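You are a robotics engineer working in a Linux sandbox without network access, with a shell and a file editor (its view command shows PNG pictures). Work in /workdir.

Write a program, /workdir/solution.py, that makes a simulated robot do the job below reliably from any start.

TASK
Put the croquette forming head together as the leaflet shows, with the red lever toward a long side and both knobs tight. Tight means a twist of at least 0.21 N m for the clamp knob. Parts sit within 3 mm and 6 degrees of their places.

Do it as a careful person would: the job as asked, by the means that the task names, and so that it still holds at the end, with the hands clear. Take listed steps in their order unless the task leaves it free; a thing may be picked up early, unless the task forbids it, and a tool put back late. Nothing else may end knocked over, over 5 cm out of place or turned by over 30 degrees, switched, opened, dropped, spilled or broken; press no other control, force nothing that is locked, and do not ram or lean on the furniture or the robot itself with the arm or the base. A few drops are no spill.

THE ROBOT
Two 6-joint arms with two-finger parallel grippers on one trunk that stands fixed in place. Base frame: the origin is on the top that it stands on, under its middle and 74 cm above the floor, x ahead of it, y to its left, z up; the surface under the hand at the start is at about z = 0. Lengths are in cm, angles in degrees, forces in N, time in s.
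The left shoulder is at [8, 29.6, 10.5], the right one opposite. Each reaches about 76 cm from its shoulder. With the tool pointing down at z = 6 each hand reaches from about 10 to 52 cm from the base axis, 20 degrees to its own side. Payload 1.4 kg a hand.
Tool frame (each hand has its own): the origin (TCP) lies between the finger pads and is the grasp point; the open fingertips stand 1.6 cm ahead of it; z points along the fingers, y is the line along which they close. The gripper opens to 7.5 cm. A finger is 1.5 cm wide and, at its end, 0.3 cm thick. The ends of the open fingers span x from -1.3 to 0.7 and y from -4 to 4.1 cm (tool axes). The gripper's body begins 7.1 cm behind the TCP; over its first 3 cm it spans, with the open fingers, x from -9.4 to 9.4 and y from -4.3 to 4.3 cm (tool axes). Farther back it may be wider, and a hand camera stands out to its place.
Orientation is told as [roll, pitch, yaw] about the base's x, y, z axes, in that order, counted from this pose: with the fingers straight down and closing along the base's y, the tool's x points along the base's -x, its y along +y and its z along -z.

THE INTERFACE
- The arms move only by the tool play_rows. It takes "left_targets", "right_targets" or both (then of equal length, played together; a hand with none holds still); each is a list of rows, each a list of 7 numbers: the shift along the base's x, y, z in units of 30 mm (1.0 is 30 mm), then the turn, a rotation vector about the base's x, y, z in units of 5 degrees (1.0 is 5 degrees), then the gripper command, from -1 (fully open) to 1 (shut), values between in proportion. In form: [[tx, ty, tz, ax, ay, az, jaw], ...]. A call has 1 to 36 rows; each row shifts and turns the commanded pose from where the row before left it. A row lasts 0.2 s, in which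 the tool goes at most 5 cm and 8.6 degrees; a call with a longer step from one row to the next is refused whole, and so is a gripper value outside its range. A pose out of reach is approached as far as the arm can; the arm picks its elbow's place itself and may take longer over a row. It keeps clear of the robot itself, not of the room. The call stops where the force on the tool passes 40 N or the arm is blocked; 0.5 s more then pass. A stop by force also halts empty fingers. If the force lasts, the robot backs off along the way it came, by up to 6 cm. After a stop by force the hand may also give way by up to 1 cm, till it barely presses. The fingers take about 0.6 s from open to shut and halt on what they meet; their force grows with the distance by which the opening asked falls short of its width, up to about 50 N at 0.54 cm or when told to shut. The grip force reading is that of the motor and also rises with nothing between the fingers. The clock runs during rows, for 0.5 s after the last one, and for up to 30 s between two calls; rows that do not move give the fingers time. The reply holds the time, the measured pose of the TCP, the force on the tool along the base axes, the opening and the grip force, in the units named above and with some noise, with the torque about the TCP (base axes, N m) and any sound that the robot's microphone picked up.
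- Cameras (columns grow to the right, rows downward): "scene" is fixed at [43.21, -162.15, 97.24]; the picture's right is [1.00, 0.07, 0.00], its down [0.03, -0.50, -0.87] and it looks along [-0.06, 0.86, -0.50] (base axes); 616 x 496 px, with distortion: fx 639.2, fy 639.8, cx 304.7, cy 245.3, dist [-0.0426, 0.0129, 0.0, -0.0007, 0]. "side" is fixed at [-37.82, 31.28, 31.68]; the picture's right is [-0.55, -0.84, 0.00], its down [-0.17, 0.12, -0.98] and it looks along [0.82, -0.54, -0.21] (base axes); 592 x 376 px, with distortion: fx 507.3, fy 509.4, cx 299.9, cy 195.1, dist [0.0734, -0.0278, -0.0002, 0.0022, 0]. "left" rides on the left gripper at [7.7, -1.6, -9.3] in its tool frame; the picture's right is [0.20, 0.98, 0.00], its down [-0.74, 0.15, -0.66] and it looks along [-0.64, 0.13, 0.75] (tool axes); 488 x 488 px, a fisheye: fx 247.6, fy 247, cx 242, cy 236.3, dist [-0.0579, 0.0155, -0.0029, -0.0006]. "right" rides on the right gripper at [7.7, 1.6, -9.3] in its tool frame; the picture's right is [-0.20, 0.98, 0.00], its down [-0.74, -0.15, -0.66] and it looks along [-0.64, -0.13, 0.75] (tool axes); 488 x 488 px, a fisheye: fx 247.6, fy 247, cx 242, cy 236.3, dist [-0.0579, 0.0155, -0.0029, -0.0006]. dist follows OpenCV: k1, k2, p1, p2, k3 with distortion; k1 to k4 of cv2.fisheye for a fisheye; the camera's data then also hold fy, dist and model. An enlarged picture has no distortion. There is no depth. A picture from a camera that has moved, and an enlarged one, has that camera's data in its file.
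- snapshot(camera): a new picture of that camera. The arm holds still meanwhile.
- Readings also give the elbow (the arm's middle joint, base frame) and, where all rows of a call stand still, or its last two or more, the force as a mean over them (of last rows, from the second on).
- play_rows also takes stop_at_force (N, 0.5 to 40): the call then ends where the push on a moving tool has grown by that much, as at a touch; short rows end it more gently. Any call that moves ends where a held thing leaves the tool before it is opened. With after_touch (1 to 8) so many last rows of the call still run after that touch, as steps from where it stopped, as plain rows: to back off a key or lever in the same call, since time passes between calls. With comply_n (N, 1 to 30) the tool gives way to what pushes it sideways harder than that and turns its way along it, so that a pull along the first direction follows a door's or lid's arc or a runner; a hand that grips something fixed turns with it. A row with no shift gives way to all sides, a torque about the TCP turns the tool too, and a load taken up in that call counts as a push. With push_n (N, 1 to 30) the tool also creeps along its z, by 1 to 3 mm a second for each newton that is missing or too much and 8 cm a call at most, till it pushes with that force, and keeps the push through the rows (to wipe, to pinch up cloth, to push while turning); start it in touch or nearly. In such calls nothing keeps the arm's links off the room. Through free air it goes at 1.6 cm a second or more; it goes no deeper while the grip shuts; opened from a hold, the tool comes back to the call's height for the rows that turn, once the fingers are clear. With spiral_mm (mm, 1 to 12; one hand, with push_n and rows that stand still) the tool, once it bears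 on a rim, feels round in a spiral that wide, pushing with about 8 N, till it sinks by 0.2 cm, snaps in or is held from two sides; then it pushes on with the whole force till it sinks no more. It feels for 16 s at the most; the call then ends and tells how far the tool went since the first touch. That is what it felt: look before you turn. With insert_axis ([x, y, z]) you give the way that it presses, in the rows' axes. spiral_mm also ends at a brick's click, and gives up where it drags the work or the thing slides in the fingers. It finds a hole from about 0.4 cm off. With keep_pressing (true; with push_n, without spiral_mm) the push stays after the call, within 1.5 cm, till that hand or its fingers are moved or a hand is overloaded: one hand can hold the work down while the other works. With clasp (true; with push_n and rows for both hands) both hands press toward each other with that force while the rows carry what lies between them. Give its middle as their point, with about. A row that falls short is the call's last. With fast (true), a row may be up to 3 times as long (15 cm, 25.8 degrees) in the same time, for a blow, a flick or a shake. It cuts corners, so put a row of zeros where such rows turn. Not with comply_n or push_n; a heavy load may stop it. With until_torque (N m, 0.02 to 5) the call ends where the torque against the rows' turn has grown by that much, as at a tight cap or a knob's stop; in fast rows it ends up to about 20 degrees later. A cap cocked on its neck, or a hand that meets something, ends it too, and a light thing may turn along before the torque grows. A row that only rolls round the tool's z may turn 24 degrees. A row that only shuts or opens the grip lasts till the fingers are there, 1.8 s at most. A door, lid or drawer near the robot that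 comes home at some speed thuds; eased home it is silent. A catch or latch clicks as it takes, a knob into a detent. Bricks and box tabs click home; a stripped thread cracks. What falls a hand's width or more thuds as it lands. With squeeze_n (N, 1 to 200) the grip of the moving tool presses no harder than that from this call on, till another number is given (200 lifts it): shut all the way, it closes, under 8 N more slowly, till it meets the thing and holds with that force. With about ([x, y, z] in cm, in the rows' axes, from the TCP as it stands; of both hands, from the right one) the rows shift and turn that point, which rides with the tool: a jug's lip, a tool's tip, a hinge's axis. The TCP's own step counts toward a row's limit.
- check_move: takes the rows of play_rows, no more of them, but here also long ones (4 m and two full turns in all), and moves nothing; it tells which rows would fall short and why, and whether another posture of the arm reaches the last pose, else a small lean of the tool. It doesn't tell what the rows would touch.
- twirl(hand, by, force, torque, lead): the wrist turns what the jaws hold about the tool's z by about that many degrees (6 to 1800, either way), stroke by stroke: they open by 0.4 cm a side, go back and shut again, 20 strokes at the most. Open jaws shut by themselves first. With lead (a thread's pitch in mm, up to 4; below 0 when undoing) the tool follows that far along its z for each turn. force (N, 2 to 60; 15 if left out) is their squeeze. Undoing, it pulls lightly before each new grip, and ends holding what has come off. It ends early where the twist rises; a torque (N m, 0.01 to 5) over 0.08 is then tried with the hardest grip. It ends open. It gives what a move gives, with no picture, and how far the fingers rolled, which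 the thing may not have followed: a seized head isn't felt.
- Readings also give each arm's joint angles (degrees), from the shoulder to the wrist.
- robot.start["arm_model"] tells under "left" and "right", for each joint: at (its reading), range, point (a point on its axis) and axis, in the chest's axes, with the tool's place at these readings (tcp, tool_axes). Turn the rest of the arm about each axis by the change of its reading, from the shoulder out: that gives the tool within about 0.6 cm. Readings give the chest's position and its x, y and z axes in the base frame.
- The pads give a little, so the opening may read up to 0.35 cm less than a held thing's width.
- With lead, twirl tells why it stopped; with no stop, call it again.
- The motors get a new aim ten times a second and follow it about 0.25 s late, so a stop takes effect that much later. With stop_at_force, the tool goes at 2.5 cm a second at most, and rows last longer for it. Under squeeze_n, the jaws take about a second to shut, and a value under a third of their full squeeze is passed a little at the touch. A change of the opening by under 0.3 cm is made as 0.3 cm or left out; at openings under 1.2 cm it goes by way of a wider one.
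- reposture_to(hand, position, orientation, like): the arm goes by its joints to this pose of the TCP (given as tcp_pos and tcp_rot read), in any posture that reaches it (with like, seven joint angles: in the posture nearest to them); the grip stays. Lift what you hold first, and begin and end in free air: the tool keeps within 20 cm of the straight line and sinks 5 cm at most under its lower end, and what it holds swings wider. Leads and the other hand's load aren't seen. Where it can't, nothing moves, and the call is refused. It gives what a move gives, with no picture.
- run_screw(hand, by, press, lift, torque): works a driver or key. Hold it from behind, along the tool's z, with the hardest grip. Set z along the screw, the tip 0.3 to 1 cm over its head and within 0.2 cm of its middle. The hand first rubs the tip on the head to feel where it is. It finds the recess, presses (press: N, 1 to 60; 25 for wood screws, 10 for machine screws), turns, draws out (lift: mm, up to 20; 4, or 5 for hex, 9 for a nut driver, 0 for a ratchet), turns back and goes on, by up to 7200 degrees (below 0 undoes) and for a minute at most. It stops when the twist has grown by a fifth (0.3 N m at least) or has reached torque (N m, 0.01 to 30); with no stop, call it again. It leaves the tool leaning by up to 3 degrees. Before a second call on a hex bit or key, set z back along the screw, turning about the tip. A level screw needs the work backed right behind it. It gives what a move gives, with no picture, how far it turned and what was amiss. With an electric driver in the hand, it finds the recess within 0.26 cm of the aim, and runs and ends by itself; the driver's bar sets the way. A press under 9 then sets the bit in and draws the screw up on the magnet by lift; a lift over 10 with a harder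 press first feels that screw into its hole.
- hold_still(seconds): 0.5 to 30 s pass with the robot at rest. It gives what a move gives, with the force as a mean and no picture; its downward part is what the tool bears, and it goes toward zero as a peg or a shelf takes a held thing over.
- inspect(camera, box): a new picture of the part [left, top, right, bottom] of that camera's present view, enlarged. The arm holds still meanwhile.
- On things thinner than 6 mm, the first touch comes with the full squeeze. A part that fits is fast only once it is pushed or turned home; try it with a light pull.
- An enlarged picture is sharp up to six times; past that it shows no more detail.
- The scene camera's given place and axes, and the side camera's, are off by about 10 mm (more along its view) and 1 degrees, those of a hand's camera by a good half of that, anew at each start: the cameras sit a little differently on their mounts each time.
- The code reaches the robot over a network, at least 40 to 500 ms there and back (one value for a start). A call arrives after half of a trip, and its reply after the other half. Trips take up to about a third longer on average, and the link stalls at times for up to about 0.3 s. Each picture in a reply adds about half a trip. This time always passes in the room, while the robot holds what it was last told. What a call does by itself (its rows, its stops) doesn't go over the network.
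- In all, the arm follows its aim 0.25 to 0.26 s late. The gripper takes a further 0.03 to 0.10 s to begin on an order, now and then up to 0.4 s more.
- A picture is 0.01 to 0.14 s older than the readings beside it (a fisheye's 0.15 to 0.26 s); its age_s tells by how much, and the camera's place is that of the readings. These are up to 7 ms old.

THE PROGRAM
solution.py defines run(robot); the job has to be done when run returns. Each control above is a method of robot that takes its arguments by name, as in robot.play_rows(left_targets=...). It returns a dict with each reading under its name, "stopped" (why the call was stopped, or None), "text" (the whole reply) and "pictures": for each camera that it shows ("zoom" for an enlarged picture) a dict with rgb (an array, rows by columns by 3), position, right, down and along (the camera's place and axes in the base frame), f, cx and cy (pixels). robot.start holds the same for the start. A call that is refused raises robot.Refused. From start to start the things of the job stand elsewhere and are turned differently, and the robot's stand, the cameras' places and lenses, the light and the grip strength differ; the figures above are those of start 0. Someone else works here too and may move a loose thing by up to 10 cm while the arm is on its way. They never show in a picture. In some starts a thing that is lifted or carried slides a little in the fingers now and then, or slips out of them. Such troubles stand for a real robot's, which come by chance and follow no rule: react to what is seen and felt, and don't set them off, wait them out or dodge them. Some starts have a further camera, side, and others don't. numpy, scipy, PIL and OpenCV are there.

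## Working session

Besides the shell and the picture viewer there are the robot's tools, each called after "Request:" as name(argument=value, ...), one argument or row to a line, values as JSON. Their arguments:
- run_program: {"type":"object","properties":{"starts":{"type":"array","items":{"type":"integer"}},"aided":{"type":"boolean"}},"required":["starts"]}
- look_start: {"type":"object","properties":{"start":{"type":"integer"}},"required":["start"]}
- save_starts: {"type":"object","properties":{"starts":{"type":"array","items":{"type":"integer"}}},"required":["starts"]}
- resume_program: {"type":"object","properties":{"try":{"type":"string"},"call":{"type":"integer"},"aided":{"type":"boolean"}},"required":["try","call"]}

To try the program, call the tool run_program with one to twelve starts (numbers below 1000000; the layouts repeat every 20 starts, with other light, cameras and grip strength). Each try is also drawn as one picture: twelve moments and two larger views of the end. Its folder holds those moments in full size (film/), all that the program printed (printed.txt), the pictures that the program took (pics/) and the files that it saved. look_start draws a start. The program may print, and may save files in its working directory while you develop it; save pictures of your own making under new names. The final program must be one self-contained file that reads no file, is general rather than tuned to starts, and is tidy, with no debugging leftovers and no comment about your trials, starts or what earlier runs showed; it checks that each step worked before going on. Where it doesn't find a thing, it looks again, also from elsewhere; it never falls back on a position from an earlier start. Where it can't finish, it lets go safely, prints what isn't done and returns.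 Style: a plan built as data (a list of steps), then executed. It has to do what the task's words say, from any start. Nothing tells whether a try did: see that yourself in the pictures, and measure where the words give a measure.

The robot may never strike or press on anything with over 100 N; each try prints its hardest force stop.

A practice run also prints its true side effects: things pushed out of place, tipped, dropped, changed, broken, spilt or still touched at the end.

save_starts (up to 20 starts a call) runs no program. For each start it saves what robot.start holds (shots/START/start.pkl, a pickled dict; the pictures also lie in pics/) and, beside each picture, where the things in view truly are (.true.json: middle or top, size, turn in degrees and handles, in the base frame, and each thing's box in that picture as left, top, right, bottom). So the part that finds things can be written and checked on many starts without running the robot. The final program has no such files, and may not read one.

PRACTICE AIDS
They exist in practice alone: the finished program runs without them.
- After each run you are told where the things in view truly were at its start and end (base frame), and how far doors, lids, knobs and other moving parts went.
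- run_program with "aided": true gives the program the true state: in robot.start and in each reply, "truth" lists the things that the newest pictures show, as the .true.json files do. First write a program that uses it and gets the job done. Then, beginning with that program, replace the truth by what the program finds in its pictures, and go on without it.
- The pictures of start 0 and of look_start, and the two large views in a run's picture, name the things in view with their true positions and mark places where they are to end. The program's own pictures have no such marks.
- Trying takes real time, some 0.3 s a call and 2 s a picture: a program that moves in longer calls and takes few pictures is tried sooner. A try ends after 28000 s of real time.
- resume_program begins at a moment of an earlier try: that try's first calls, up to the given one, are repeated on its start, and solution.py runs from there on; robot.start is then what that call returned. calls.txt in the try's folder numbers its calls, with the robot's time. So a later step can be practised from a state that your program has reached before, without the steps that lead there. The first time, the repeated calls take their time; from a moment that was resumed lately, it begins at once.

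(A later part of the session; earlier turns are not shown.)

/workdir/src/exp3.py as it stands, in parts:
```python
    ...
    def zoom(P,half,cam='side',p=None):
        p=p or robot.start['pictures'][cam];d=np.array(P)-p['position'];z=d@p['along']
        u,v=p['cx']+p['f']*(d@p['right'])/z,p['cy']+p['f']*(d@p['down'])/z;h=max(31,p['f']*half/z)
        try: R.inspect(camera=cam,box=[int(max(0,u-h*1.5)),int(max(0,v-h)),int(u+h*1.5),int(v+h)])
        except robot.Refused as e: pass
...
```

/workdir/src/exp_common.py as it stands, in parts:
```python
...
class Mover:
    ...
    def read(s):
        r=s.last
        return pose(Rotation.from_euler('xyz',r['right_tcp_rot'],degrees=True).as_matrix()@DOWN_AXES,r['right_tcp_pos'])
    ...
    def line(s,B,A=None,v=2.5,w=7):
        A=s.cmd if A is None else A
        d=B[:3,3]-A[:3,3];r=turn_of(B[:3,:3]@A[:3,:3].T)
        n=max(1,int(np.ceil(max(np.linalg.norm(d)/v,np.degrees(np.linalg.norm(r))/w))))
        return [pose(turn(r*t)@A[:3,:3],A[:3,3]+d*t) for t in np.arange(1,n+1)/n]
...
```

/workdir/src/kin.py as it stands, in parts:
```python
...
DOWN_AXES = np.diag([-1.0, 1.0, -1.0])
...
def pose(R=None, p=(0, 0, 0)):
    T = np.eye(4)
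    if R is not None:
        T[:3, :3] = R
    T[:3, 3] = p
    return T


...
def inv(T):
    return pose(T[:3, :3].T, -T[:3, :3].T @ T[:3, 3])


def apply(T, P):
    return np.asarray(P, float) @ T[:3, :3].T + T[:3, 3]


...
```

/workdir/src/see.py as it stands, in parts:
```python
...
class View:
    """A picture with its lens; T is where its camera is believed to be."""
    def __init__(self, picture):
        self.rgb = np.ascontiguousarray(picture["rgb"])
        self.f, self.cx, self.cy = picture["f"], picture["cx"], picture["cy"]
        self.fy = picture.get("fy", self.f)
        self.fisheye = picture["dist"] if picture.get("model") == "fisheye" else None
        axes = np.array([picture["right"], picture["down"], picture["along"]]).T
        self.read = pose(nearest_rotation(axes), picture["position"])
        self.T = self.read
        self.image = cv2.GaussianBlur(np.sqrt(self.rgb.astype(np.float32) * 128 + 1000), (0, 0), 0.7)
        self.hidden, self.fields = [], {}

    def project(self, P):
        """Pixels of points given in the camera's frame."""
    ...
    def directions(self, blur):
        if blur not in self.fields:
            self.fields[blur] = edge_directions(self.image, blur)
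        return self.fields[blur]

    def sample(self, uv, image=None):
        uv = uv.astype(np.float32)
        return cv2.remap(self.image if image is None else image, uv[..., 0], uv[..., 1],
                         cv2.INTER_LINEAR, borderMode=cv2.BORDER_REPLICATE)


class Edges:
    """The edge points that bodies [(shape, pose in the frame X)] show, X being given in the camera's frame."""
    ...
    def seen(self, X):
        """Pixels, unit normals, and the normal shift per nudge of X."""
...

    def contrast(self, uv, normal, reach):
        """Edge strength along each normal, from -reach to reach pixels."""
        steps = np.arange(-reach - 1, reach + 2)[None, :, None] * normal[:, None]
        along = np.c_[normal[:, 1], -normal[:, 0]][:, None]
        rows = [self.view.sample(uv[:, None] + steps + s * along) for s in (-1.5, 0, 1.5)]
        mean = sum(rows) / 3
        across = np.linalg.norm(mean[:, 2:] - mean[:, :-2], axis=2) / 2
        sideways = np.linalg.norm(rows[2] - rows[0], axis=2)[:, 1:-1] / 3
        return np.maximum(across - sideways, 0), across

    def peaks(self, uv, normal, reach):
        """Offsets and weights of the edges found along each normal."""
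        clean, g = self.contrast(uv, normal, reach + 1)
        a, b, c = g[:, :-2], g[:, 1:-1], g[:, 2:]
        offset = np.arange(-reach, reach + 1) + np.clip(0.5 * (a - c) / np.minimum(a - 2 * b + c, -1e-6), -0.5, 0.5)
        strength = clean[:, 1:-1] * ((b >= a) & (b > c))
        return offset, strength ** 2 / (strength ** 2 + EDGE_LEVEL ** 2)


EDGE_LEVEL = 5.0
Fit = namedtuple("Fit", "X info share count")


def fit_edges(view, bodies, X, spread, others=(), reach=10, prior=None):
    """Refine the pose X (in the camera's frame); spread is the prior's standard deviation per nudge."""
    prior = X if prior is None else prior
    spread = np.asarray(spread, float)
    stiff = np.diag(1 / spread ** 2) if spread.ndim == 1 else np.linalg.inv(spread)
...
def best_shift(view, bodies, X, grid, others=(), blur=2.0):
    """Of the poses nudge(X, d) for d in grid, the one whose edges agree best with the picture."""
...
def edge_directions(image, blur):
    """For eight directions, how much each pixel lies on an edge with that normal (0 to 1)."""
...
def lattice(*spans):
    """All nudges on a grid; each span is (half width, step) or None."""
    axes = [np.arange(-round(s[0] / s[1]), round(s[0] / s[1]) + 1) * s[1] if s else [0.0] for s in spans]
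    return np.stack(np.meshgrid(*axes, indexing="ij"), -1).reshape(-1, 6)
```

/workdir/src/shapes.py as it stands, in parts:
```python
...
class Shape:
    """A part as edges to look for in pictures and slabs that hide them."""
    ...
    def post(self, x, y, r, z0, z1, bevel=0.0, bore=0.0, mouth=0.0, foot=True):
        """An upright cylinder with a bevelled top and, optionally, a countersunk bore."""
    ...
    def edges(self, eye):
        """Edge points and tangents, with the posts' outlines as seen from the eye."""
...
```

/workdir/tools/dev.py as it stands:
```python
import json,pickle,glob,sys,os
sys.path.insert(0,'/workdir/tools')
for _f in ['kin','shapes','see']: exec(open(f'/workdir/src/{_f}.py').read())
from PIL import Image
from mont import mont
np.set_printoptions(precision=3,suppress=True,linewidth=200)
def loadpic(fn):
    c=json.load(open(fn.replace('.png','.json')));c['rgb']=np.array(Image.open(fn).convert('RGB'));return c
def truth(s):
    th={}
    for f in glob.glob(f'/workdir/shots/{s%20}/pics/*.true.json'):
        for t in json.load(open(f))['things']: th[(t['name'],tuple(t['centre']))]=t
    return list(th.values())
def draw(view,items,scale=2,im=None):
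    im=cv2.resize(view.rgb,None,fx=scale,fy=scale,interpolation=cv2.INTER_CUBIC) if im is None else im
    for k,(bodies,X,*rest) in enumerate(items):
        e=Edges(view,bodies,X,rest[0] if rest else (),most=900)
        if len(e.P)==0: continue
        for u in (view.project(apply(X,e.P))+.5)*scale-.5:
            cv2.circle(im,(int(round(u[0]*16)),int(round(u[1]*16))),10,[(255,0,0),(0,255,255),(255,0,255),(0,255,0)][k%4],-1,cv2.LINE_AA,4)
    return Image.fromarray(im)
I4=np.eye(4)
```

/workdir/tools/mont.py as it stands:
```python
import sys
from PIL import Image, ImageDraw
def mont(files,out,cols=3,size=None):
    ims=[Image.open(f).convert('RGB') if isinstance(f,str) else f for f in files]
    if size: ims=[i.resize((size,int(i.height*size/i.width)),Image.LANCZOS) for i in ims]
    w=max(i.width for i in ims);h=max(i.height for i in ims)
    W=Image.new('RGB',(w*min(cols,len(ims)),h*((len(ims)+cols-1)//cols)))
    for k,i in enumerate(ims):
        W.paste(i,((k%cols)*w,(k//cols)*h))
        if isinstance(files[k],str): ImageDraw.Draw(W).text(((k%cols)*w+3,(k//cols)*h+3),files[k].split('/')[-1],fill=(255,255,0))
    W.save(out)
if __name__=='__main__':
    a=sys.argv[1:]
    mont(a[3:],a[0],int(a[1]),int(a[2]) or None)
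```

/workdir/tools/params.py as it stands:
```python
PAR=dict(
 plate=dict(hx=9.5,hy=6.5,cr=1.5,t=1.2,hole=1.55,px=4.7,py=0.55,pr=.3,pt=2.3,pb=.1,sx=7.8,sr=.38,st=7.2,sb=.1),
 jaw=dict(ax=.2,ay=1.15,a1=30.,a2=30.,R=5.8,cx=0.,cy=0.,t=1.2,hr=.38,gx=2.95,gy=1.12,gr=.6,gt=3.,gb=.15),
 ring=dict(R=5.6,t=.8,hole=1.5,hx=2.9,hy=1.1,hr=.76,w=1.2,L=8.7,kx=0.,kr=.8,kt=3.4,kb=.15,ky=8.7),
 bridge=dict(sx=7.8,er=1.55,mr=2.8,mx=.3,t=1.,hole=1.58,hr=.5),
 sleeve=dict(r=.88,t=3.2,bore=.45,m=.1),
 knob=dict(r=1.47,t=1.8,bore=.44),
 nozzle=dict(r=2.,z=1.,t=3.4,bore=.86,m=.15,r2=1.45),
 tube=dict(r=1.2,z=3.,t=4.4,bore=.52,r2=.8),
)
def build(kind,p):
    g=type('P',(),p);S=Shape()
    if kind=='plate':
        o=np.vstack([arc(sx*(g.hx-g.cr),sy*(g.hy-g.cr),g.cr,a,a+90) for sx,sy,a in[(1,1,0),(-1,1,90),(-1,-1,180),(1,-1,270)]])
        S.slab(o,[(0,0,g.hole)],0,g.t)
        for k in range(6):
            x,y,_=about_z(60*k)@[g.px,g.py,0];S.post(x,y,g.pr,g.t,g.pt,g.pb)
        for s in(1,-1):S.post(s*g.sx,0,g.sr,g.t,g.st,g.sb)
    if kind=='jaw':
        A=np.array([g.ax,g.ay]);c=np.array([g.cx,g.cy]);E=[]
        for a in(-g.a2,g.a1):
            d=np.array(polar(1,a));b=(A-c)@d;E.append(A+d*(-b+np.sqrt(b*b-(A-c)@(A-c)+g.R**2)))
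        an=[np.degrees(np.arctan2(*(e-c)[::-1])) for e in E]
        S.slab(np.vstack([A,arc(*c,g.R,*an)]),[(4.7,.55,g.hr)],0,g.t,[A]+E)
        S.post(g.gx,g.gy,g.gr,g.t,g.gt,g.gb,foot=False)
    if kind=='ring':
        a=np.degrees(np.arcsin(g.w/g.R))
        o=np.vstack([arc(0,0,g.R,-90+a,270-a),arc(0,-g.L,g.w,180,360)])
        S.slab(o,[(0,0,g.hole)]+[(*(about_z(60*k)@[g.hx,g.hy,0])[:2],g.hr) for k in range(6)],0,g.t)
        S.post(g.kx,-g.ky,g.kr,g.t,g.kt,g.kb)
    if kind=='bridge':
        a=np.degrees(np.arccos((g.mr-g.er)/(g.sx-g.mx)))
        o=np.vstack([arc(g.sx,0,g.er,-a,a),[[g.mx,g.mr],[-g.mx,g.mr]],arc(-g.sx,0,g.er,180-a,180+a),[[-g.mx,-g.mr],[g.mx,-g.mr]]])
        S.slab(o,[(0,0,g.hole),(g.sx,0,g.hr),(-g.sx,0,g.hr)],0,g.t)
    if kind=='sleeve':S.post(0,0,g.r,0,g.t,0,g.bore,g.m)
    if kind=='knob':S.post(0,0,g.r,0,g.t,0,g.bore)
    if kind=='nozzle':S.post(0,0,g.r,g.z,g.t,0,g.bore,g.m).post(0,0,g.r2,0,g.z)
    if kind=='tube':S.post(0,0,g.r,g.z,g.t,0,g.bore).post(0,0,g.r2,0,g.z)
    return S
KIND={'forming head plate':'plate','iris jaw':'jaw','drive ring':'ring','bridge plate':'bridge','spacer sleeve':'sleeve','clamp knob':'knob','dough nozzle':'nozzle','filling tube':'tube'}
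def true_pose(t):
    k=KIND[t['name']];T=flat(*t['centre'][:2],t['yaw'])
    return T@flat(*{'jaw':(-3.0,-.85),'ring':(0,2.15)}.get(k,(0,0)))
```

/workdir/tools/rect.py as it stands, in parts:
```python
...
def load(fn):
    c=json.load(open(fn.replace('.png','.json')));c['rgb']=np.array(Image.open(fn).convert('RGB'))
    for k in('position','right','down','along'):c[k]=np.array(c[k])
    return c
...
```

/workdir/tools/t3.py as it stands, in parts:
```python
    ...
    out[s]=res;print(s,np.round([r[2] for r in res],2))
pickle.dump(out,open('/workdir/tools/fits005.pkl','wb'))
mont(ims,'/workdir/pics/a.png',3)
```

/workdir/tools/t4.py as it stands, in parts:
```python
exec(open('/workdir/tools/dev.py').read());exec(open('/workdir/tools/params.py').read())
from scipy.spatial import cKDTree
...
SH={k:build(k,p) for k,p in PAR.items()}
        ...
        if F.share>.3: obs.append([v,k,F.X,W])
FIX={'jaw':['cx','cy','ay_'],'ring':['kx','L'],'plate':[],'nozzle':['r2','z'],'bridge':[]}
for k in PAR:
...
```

View /workdir/pics/a.png

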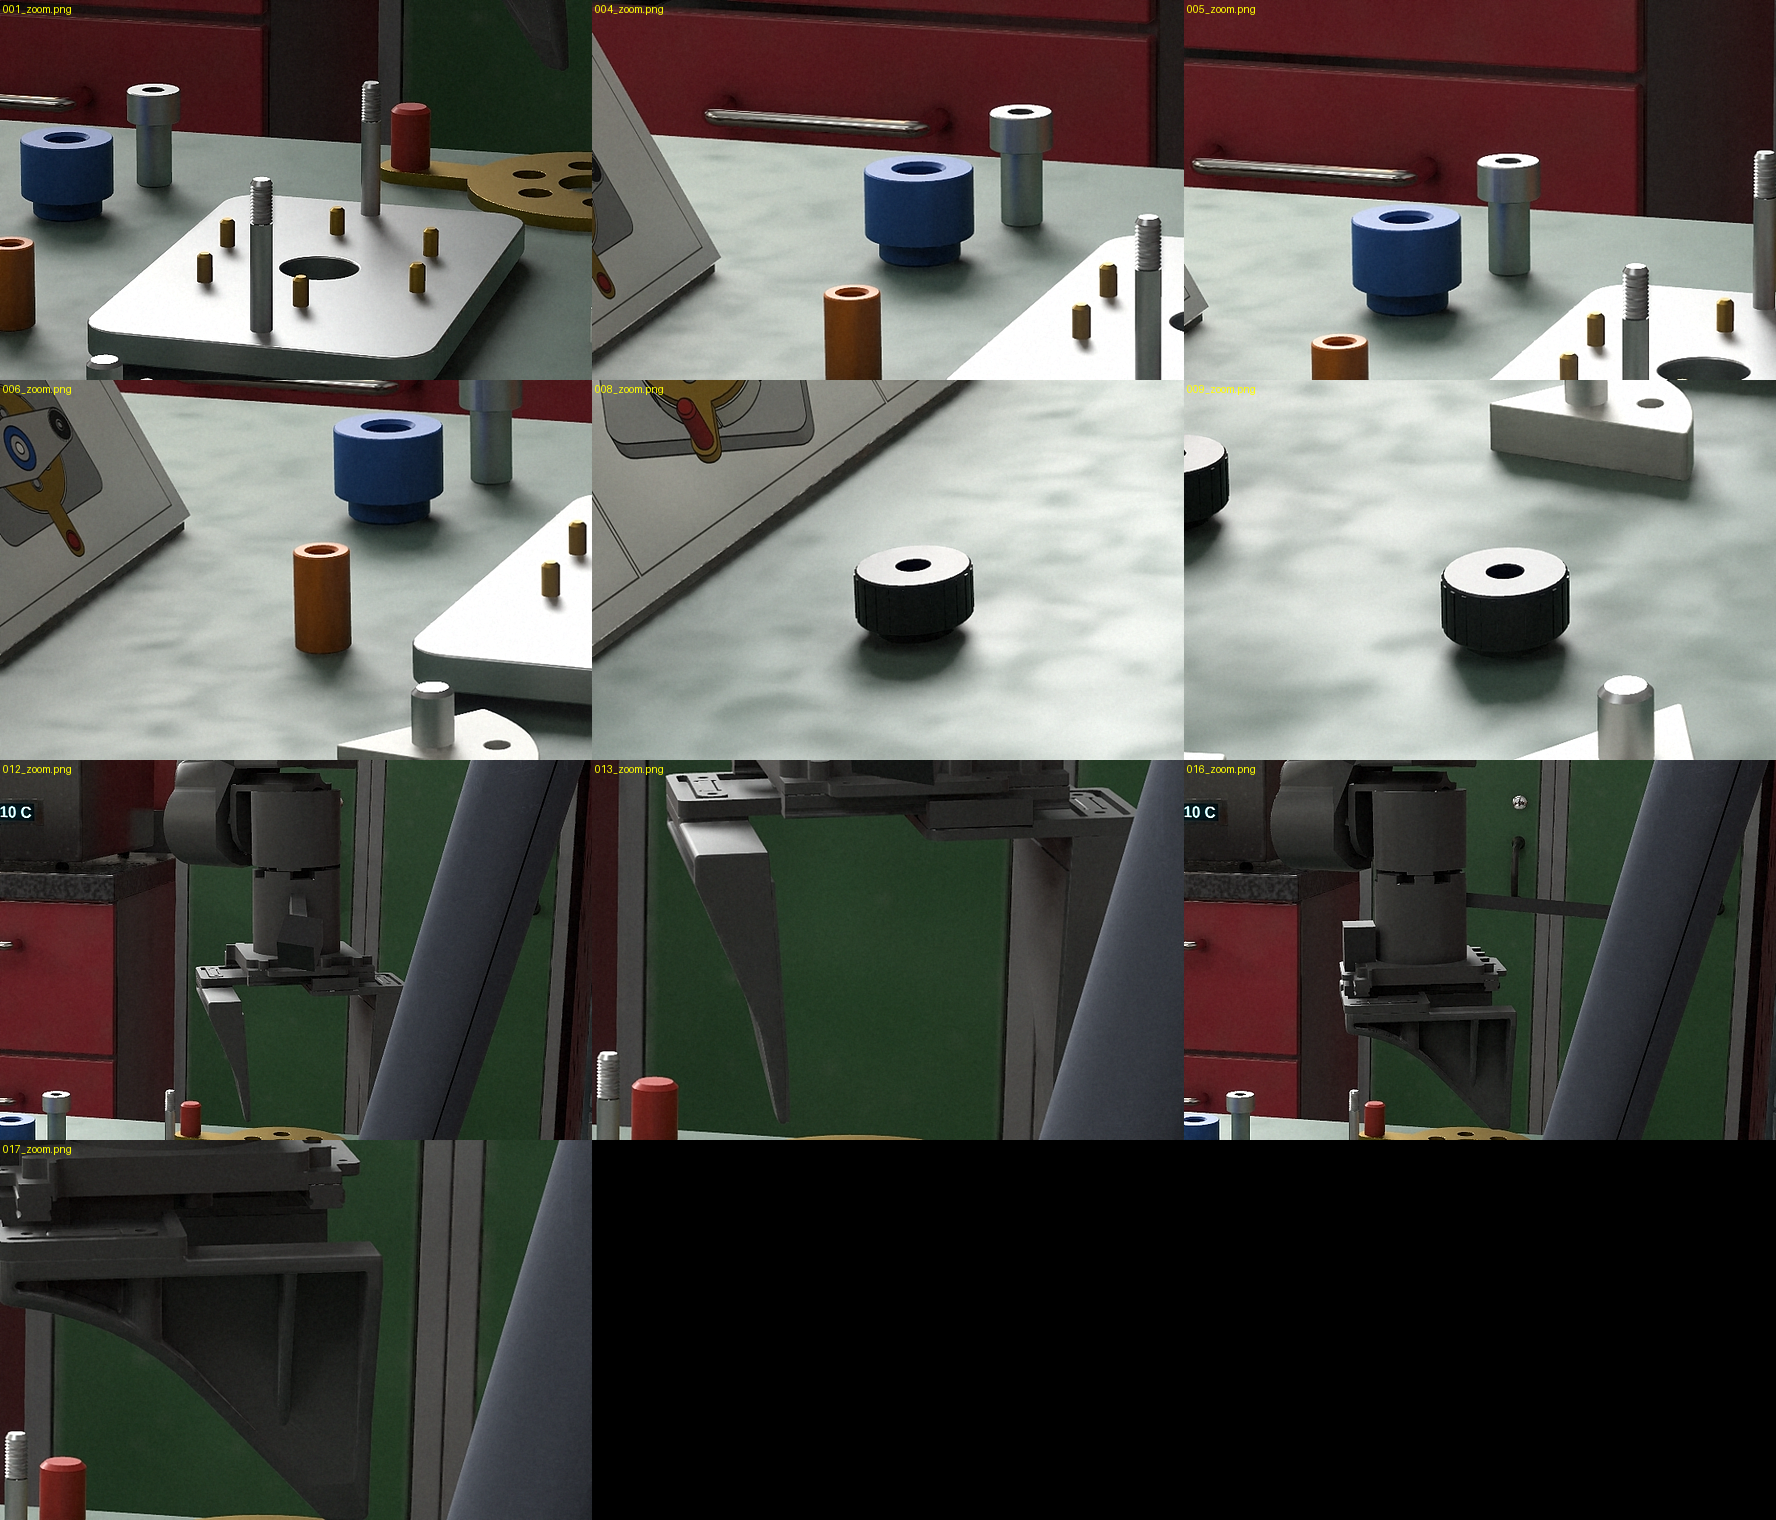

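```bash
cd /workdir; cat > tools/t5.py <<'E'
exec(open('/workdir/tools/dev.py').read())
L=pickle.load(open('/workdir/runs/007_start0/log.pkl','rb'))
tcps=[];cur=None
for n,k,r in L:
    if 'right_tcp_pos' in r: cur=pose(Rotation.from_euler('xyz',r['right_tcp_rot'],degrees=True).as_matrix()@DOWN_AXES,r['right_tcp_pos'])
    if n=='inspect': tcps.append(cur)
fs=sorted(glob.glob('/workdir/runs/007_start0/pics/*zoom.png'))
def rect(i,plane,val,lo,hi,n=700):
    v=View(loadpic(fs[i]));T=tcps[i]
    a=np.linspace(lo[0],hi[0],n);m=int(n*(hi[1]-lo[1])/(hi[0]-lo[0]));b=np.linspace(lo[1],hi[1],m);A,B=np.meshgrid(a,b)
    P=np.stack([A,A*0+val,B] if plane=='y' else [A*0+val,A,B],-1)
    im=v.sample(v.project(apply(inv(v.read)@T,P)),v.rgb);im=(255*(im/255.)**.6).astype(np.uint8);ov=im.copy()
    for k in range(-30,30):
        p=int(round((k-lo[0])/(hi[0]-lo[0])*(n-1)));cv2.line(ov,(p,0),(p,m),(255,0,0) if k%5==0 else (0,255,255))
        p=int(round((k-lo[1])/(hi[1]-lo[1])*(m-1)));cv2.line(ov,(0,p),(n,p),(255,0,0) if k%5==0 else (0,255,255))
    return Image.fromarray(cv2.addWeighted(im,.75,ov,.25,0))
for i in(-1,-3):print(apply(inv(tcps[i]),loadpic(fs[i])['position']))
mont([rect(-1,'y',3.9,(-10,-9),(4,3)),rect(-3,'x',.5,(-7,-9),(7,3)),rect(-2,'y',0,(-15,-22),(13,3)),rect(-4,'x',-4,(-14,-22),(14,3))],'/workdir/pics/a.png',2)
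E
python3 tools/t5.py
python3 - <<'E'
s=open('/workdir/tools/params.py').read()
a=s.index('PAR=dict(');b=s.index('def build')
s=s[:a]+'''PAR=dict(
 plate=dict(hx=9.5,hy=6.5,cr=1.6,t=1.2,hole=1.55,px=4.68,py=0.575,pr=.29,pt=2.3,pb=.1,sx=7.8,sr=.38,st=6.95,sb=.07),
 jaw=dict(ax=.153,ay=1.16,a1=30.,a2=30.,R=5.81,cx=0.,cy=0.,t=1.38,hr=.367,gx=2.926,gy=1.1,gr=.6,gt=3.,gb=.15),
 ring=dict(R=5.6,t=.6,hole=1.5,hx=2.894,hy=1.113,hr=.75,w=1.21,L=8.7,kx=0.,kr=.9,kt=3.4,kb=.2,ky=8.6),
 bridge=dict(sx=7.8,er=1.58,mr=2.78,mx=.22,t=.98,hole=1.57,hr=.485),
 sleeve=dict(r=.89,t=3.15,bore=.44,m=.1),
 knob=dict(r=1.47,z=.35,t=1.8,bore=.44,r2=1.1),
 nozzle=dict(r=1.99,z=1.,t=3.4,bore=.85,m=.15,r2=1.48),
 tube=dict(r=1.19,z=3.,t=4.38,bore=.5,r2=.8),
)
'''+s[b:]
s=s.replace("S.post(0,0,g.r,0,g.t,0,g.bore)\n","S.post(0,0,g.r,g.z,g.t,0,g.bore).post(0,0,g.r2,0,g.z)\n")
open('/workdir/tools/params.py','w').write(s)
s=open('/workdir/tools/t4.py').read()
s=s.replace("FIX={","""L=pickle.load(open(f'/workdir/runs/007_start0/log.pkl','rb'))
th=[t for t in L[0][2]['truth'] if 'leaflet' not in t['name'] and 'jaw' not in t['name']]
for t,f in zip(th,sorted(glob.glob(f'/workdir/runs/007_start0/pics/*zoom.png'))):
    v=View(loadpic(f));k=KIND[t['name']];W=true_pose(t)
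    X,sc=best_shift(v,[(SH[k],I4)],inv(v.read)@W,lattice((2,.5),(3,.08),(3,.08),None,None,None),blur=5)
    F=fit_edges(v,[(SH[k],I4)],X,[1,1,1,.01,.01,.03],reach=12);print(k,F.share,F.X[:3,3]-(inv(v.read)@W)[:3,3])
    v.T=W@inv(F.X)
    if F.share>.5 and k not in('ring','bridge'): obs+=[[v,k,F.X,W] for _ in range(2)]
FIX={""").replace("'nozzle':['r2','z']","'nozzle':[]")
open('/workdir/tools/t4.py','w').write(s)
E
cp pics/a.png pics/b.png; python3 tools/t4.py
```

```text
[-11.266  85.648 -19.411]
[ 85.455  12.414 -19.325]
8 15 [0.453 0.427 0.535] [-0.021 -0.722  0.136] 0.030414908446778962
10 15 [-0.46   0.699 -1.706] [ 0.517 -0.459 -1.077] 0.04183007558882902
5 15 [-0.299  0.035  0.945] [ 0.158 -0.153  0.109] 0.03746385815741763
plate 0.7455798019201783 [0.783 0.615 1.132]
ring 0.7492210341228759 [0.998 1.171 0.278]
bridge 0.8051181849081434 [0.661 1.212 0.155]
nozzle 0.7383181001073937 [0.906 0.813 0.377]
tube 0.7898283192164118 [0.879 0.885 1.527]
sleeve 0.7995278237871846 [ 0.908  0.616 -0.479]
sleeve 0.7685742538530912 [ 0.781  0.986 -0.582]
knob 0.753849212816871 [0.113 0.914 2.439]
knob 0.7665566638946085 [0.246 1.014 2.051]
plate 5 0.77 {'hx': 9.509, 'hy': 6.494, 'cr': 1.607, 't': 1.19, 'hole': 1.551, 'px': 4.696, 'py': 0.577, 'pr': 0.289, 'pt': 2.296, 'pb': 0.11, 'sx': 7.85, 'sr': 0.381, 'st': 6.886, 'sb': 0.049}
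jaw 18 0.78 {'ax': 0.151, 'ay': 1.157, 'a1': 29.742, 'a2': 30.298, 'R': 5.812, 'cx': 0.0, 'cy': 0.0, 't': 1.356, 'hr': 0.368, 'gx': 2.924, 'gy': 1.101, 'gr': 0.597, 'gt': 2.977, 'gb': 0.147}
[-0.018 -0.02  -0.    -0.    -0.     0.003]
ring 3 0.79 {'R': 5.587, 't': 0.578, 'hole': 1.491, 'hx': 2.892, 'hy': 1.112, 'hr': 0.751, 'w': 1.212, 'L': 8.7, 'kx': 0.0, 'kr': 0.895, 'kt': 3.398, 'kb': 0.196, 'ky': 8.602}
[ 0.015  0.029 -0.    -0.    -0.    -0.001]
bridge 3 0.83 {'sx': 7.802, 'er': 1.577, 'mr': 2.776, 'mx': 0.217, 't': 0.944, 'hole': 1.569, 'hr': 0.484}
sleeve 10 0.8 {'r': 0.891, 't': 3.161, 'bore': 0.437, 'm': 0.078}
knob 10 0.75 {'r': 1.47, 'z': 0.401, 't': 1.83, 'bore': 0.447, 'r2': 1.012}
nozzle 5 0.79 {'r': 1.986, 'z': 0.861, 't': 3.338, 'bore': 0.85, 'm': 0.147, 'r2': 1.484}
tube 5 0.76 {'r': 1.188, 'z': 2.945, 't': 4.317, 'bore': 0.498, 'r2': 0.798}
```

View /workdir/pics/b.png

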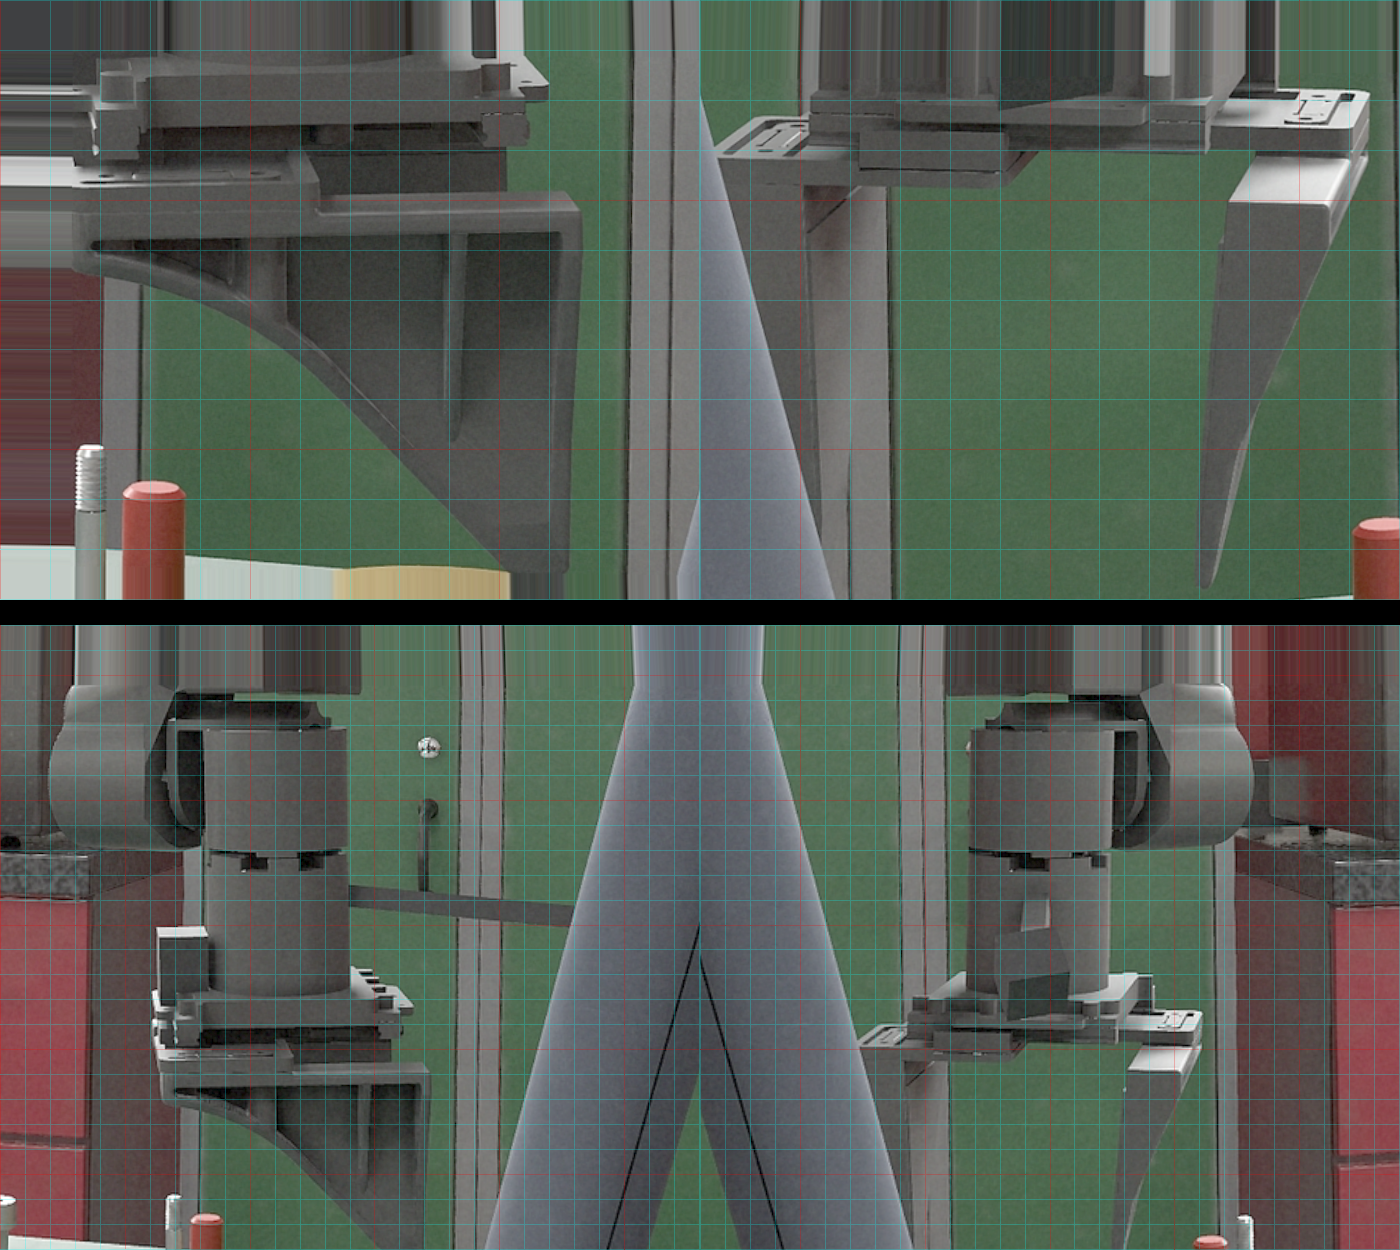

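```bash
cd /workdir; cat > tools/t6.py <<'E'
exec(open('/workdir/tools/dev.py').read());exec(open('/workdir/tools/params.py').read())
from scipy.spatial import cKDTree
F0=pickle.load(open('/workdir/tools/fits005.pkl','rb'))
O=[[View(loadpic(f)),X,s,f] for s in F0 for f,X,sh in F0[s]]
k='plate';p=dict(PAR[k]);names=[n for n in p if n not in('hx',)]
for it,width in enumerate([1.5,1.2,1,1]):
    S=build(k,p);Sp=[build(k,{**p,n:p[n]+.01}) for n in names];n0=len(names)
    H=np.eye(n0)*100;g=np.zeros(n0)
    for o in O:
        v=o[0];o[1]=X=fit_edges(v,[(S,I4)],o[1],[1,1,1,.06,.06,.06],reach=3).X
        if O.index(o)%2: continue
        e=Edges(v,[(S,I4)],X,most=900);uv,nr,J=e.seen(X);off,st=e.peaks(uv,nr,int(2.5*width+2))
        w=st*np.exp(-.5*(off/width)**2);w/=w.sum(1,keepdims=True)+.15;wt=w.sum(1)
        A=np.zeros((len(uv),n0+6));eye=inv(X)[:3,3]
        for i,(n,S2) in enumerate(zip(names,Sp)):
            P2,T2=S2.edges(eye);_,ix=cKDTree(np.c_[P2,np.abs(T2)*.3]).query(np.c_[e.P,np.abs(e.T)*.3])
            D=P2[ix]-e.P;D-=T2[ix]*((D*T2[ix]).sum(1))[:,None];D[np.linalg.norm(D,axis=1)>.04]=0
            A[:,i]=(J[:,:3]*D).sum(1)/.01
        A[:,n0:]=J;h=(A.T*wt)@A;b=A.T@(w*off).sum(1);K=h[:n0,n0:]@np.linalg.inv(h[n0:,n0:])
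        H+=h[:n0,:n0]-K@h[n0:,:n0];g+=b[:n0]-K@b[n0:]
    d=np.linalg.solve(H,g)
    for i,n in enumerate(names):p[n]+=d[i]
    print({n:round(float(x),3) for n,x in p.items()})
E
python3 tools/t6.py
```

```text
{'hx': 9.5, 'hy': 6.497, 'cr': 1.629, 't': 1.075, 'hole': 1.498, 'px': 4.681, 'py': 0.574, 'pr': 0.237, 'pt': 2.131, 'pb': 0.053, 'sx': 7.819, 'sr': 0.35, 'st': 6.763, 'sb': 0.043}
{'hx': 9.5, 'hy': 6.495, 'cr': 1.632, 't': 1.05, 'hole': 1.486, 'px': 4.682, 'py': 0.574, 'pr': 0.233, 'pt': 2.101, 'pb': 0.044, 'sx': 7.83, 'sr': 0.343, 'st': 6.718, 'sb': 0.035}
{'hx': 9.5, 'hy': 6.494, 'cr': 1.633, 't': 1.057, 'hole': 1.482, 'px': 4.682, 'py': 0.574, 'pr': 0.236, 'pt': 2.113, 'pb': 0.042, 'sx': 7.834, 'sr': 0.344, 'st': 6.721, 'sb': 0.036}
{'hx': 9.5, 'hy': 6.493, 'cr': 1.633, 't': 1.058, 'hole': 1.481, 'px': 4.682, 'py': 0.574, 'pr': 0.236, 'pt': 2.117, 'pb': 0.039, 'sx': 7.836, 'sr': 0.345, 'st': 6.723, 'sb': 0.037}
```

```bash
cd /workdir; cat > tools/t7.py <<'E'
exec(open('/workdir/tools/dev.py').read());exec(open('/workdir/tools/params.py').read())
import matplotlib
E
python3 - <<'E'
exec(open('/workdir/tools/dev.py').read());exec(open('/workdir/tools/params.py').read())
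# raw profiles over edges of the plate in hand pictures
F0=pickle.load(open('/workdir/tools/fits005.pkl','rb'))
S=build('plate',PAR['plate'])
np.set_printoptions(precision=0,linewidth=220)
for s in F0:
  for f,X,sh in F0[s][5:36:10]:
    v=View(loadpic(f));H=Shape();H.rim(arc(0,0,1.55),1.2)
    X=fit_edges(v,[(S,I4)],X,[1,1,1,.06,.06,.06],reach=3).X
    e=Edges(v,[(H,I4)],X);uv,n,J=e.seen(X)
    st=np.arange(-5,5.1,1)[None,:,None]
    print(s,v.sample(uv[:,None]+st*n[:,None],v.rgb.astype(np.float32)).mean((0,2)))
E
```

```text
1 [ 25.  26.  28.  28.  59. 155. 212. 210. 209. 210. 210.]
1 [14. 16. 20. 22. 44. 91. 98. 89. 89. 89. 89.]
1 [ 20.  20.  21.  20.  51. 142. 199. 195. 195. 195. 195.]
1 [15. 18. 20. 21. 37. 75. 84. 78. 78. 78. 78.]
3 [ 64.  66.  68.  76. 121. 201. 249. 254. 254. 253. 253.]
3 [ 34.  35.  37.  49. 106. 179. 217. 221. 220. 220. 220.]
3 [ 26.  30.  33.  44.  89. 146. 171. 171. 170. 170. 170.]
3 [ 34.  37.  39.  48.  84. 130. 149. 149. 147. 147. 146.]
18 [ 36.  37.  38.  38.  68. 162. 230. 232. 230. 230. 230.]
18 [ 66.  70.  73.  76. 105. 197. 251. 253. 254. 254. 254.]
18 [ 21.  23.  25.  27.  54. 109. 127. 121. 120. 120. 120.]
18 [41. 44. 46. 50. 70. 92. 90. 87. 87. 87. 87.]
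```

```bash
cd /workdir; python3 - <<'E'
s=open('/workdir/src/see.py').read()
s=s.replace("self.image = cv2.GaussianBlur(np.sqrt(self.rgb.astype(np.float32) * 128 + 1000), (0, 0), 0.7)",
"self.image = cv2.GaussianBlur(((self.rgb.astype(np.float32) + 8) / 128) ** GAMMA, (0, 0), 0.7)")
a=s.index("    def contrast(");b=s.index("EDGE_LEVEL = 5.0")
s=s[:a]+'''    def peaks(self, uv, normal, reach):
        """Offsets (pixels) and weights of the edges found along each normal."""
        line = uv[:, None] + np.arange(-reach - 2, reach + 3)[None, :, None] * normal[:, None]
        along = np.c_[normal[:, 1], -normal[:, 0]][:, None]
        rows = [self.view.sample(line + s * along) for s in (-1.5, 0, 1.5)]
        mean = sum(rows) / 3
        g = np.linalg.norm(mean[:, 2:] - mean[:, :-2], axis=2) / 2
        a, b, c = g[:, :-2], g[:, 1:-1], g[:, 2:]
        offset = np.arange(-reach, reach + 1) + np.clip(0.5 * (a - c) / np.minimum(a - 2 * b + c, -1e-9), -0.5, 0.5)
        sideways = np.linalg.norm(rows[2] - rows[0], axis=2)[:, 2:-2] / 3
        strength = np.maximum(b - sideways, 0) * ((b >= a) & (b > c)) / mean[:, 2:-2].mean(2) ** (1 - 0.5 / GAMMA)
        strength *= 64 / GAMMA
        return offset, strength ** 2 / (strength ** 2 + EDGE_LEVEL ** 2)


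GAMMA = 1.0
'''+s[b:]
s=s.replace("edge_directions(self.image, blur)","edge_directions(128 * self.image ** (0.5 / GAMMA), blur)")
open('/workdir/src/see.py','w').write(s)
E
sed -i 's/enumerate(\[1.5,1.2,1,1\])/enumerate([1.5,1,1])/' tools/t6.py
for g in 1.0 2.2; do sed -i "s/^GAMMA = .*/GAMMA = $g/" src/see.py; python3 tools/t6.py | tail -1;  python3 tools/t4.py | grep '{'; done
```

```text
{'hx': 9.5, 'hy': 6.489, 'cr': 1.618, 't': 1.072, 'hole': 1.497, 'px': 4.685, 'py': 0.575, 'pr': 0.249, 'pt': 2.158, 'pb': 0.051, 'sx': 7.84, 'sr': 0.351, 'st': 6.744, 'sb': 0.045}
plate 5 0.77 {'hx': 9.496, 'hy': 6.49, 'cr': 1.585, 't': 1.203, 'hole': 1.556, 'px': 4.696, 'py': 0.577, 'pr': 0.292, 'pt': 2.306, 'pb': 0.114, 'sx': 7.849, 'sr': 0.384, 'st': 6.895, 'sb': 0.051}
jaw 18 0.78 {'ax': 0.155, 'ay': 1.158, 'a1': 29.743, 'a2': 30.307, 'R': 5.809, 'cx': 0.0, 'cy': 0.0, 't': 1.359, 'hr': 0.37, 'gx': 2.924, 'gy': 1.101, 'gr': 0.598, 'gt': 2.979, 'gb': 0.148}
ring 3 0.78 {'R': 5.586, 't': 0.589, 'hole': 1.492, 'hx': 2.892, 'hy': 1.112, 'hr': 0.753, 'w': 1.213, 'L': 8.7, 'kx': 0.0, 'kr': 0.895, 'kt': 3.408, 'kb': 0.196, 'ky': 8.6}
bridge 3 0.82 {'sx': 7.802, 'er': 1.575, 'mr': 2.774, 'mx': 0.216, 't': 0.949, 'hole': 1.571, 'hr': 0.487}
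sleeve 10 0.79 {'r': 0.891, 't': 3.154, 'bore': 0.437, 'm': 0.064}
knob 10 0.74 {'r': 1.471, 'z': 0.363, 't': 1.797, 'bore': 0.452, 'r2': 1.083}
nozzle 5 0.79 {'r': 1.983, 'z': 0.858, 't': 3.335, 'bore': 0.851, 'm': 0.146, 'r2': 1.485}
tube 5 0.76 {'r': 1.186, 'z': 2.942, 't': 4.317, 'bore': 0.501, 'r2': 0.799}
{'hx': 9.5, 'hy': 6.482, 'cr': 1.595, 't': 1.094, 'hole': 1.527, 'px': 4.692, 'py': 0.576, 'pr': 0.27, 'pt': 2.223, 'pb': 0.078, 'sx': 7.853, 'sr': 0.361, 'st': 6.776, 'sb': 0.06}
plate 5 0.76 {'hx': 9.487, 'hy': 6.485, 'cr': 1.573, 't': 1.212, 'hole': 1.563, 'px': 4.695, 'py': 0.577, 'pr': 0.295, 'pt': 2.318, 'pb': 0.115, 'sx': 7.847, 'sr': 0.388, 'st': 6.899, 'sb': 0.055}
jaw 18 0.78 {'ax': 0.163, 'ay': 1.155, 'a1': 29.774, 'a2': 30.276, 'R': 5.806, 'cx': 0.0, 'cy': 0.0, 't': 1.365, 'hr': 0.375, 'gx': 2.925, 'gy': 1.1, 'gr': 0.599, 'gt': 2.983, 'gb': 0.151}
ring 3 0.75 {'R': 5.585, 't': 0.605, 'hole': 1.494, 'hx': 2.891, 'hy': 1.112, 'hr': 0.756, 'w': 1.212, 'L': 8.7, 'kx': 0.0, 'kr': 0.894, 'kt': 3.421, 'kb': 0.199, 'ky': 8.595}
bridge 3 0.81 {'sx': 7.801, 'er': 1.571, 'mr': 2.766, 'mx': 0.23, 't': 0.96, 'hole': 1.576, 'hr': 0.491}
sleeve 10 0.78 {'r': 0.89, 't': 3.151, 'bore': 0.446, 'm': 0.078}
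knob 10 0.72 {'r': 1.472, 'z': 0.386, 't': 1.824, 'bore': 0.46, 'r2': 1.042}
nozzle 5 0.78 {'r': 1.979, 'z': 0.84, 't': 3.315, 'bore': 0.857, 'm': 0.144, 'r2': 1.492}
tube 5 0.75 {'r': 1.182, 'z': 2.934, 't': 4.314, 'bore': 0.507, 'r2': 0.8}
```

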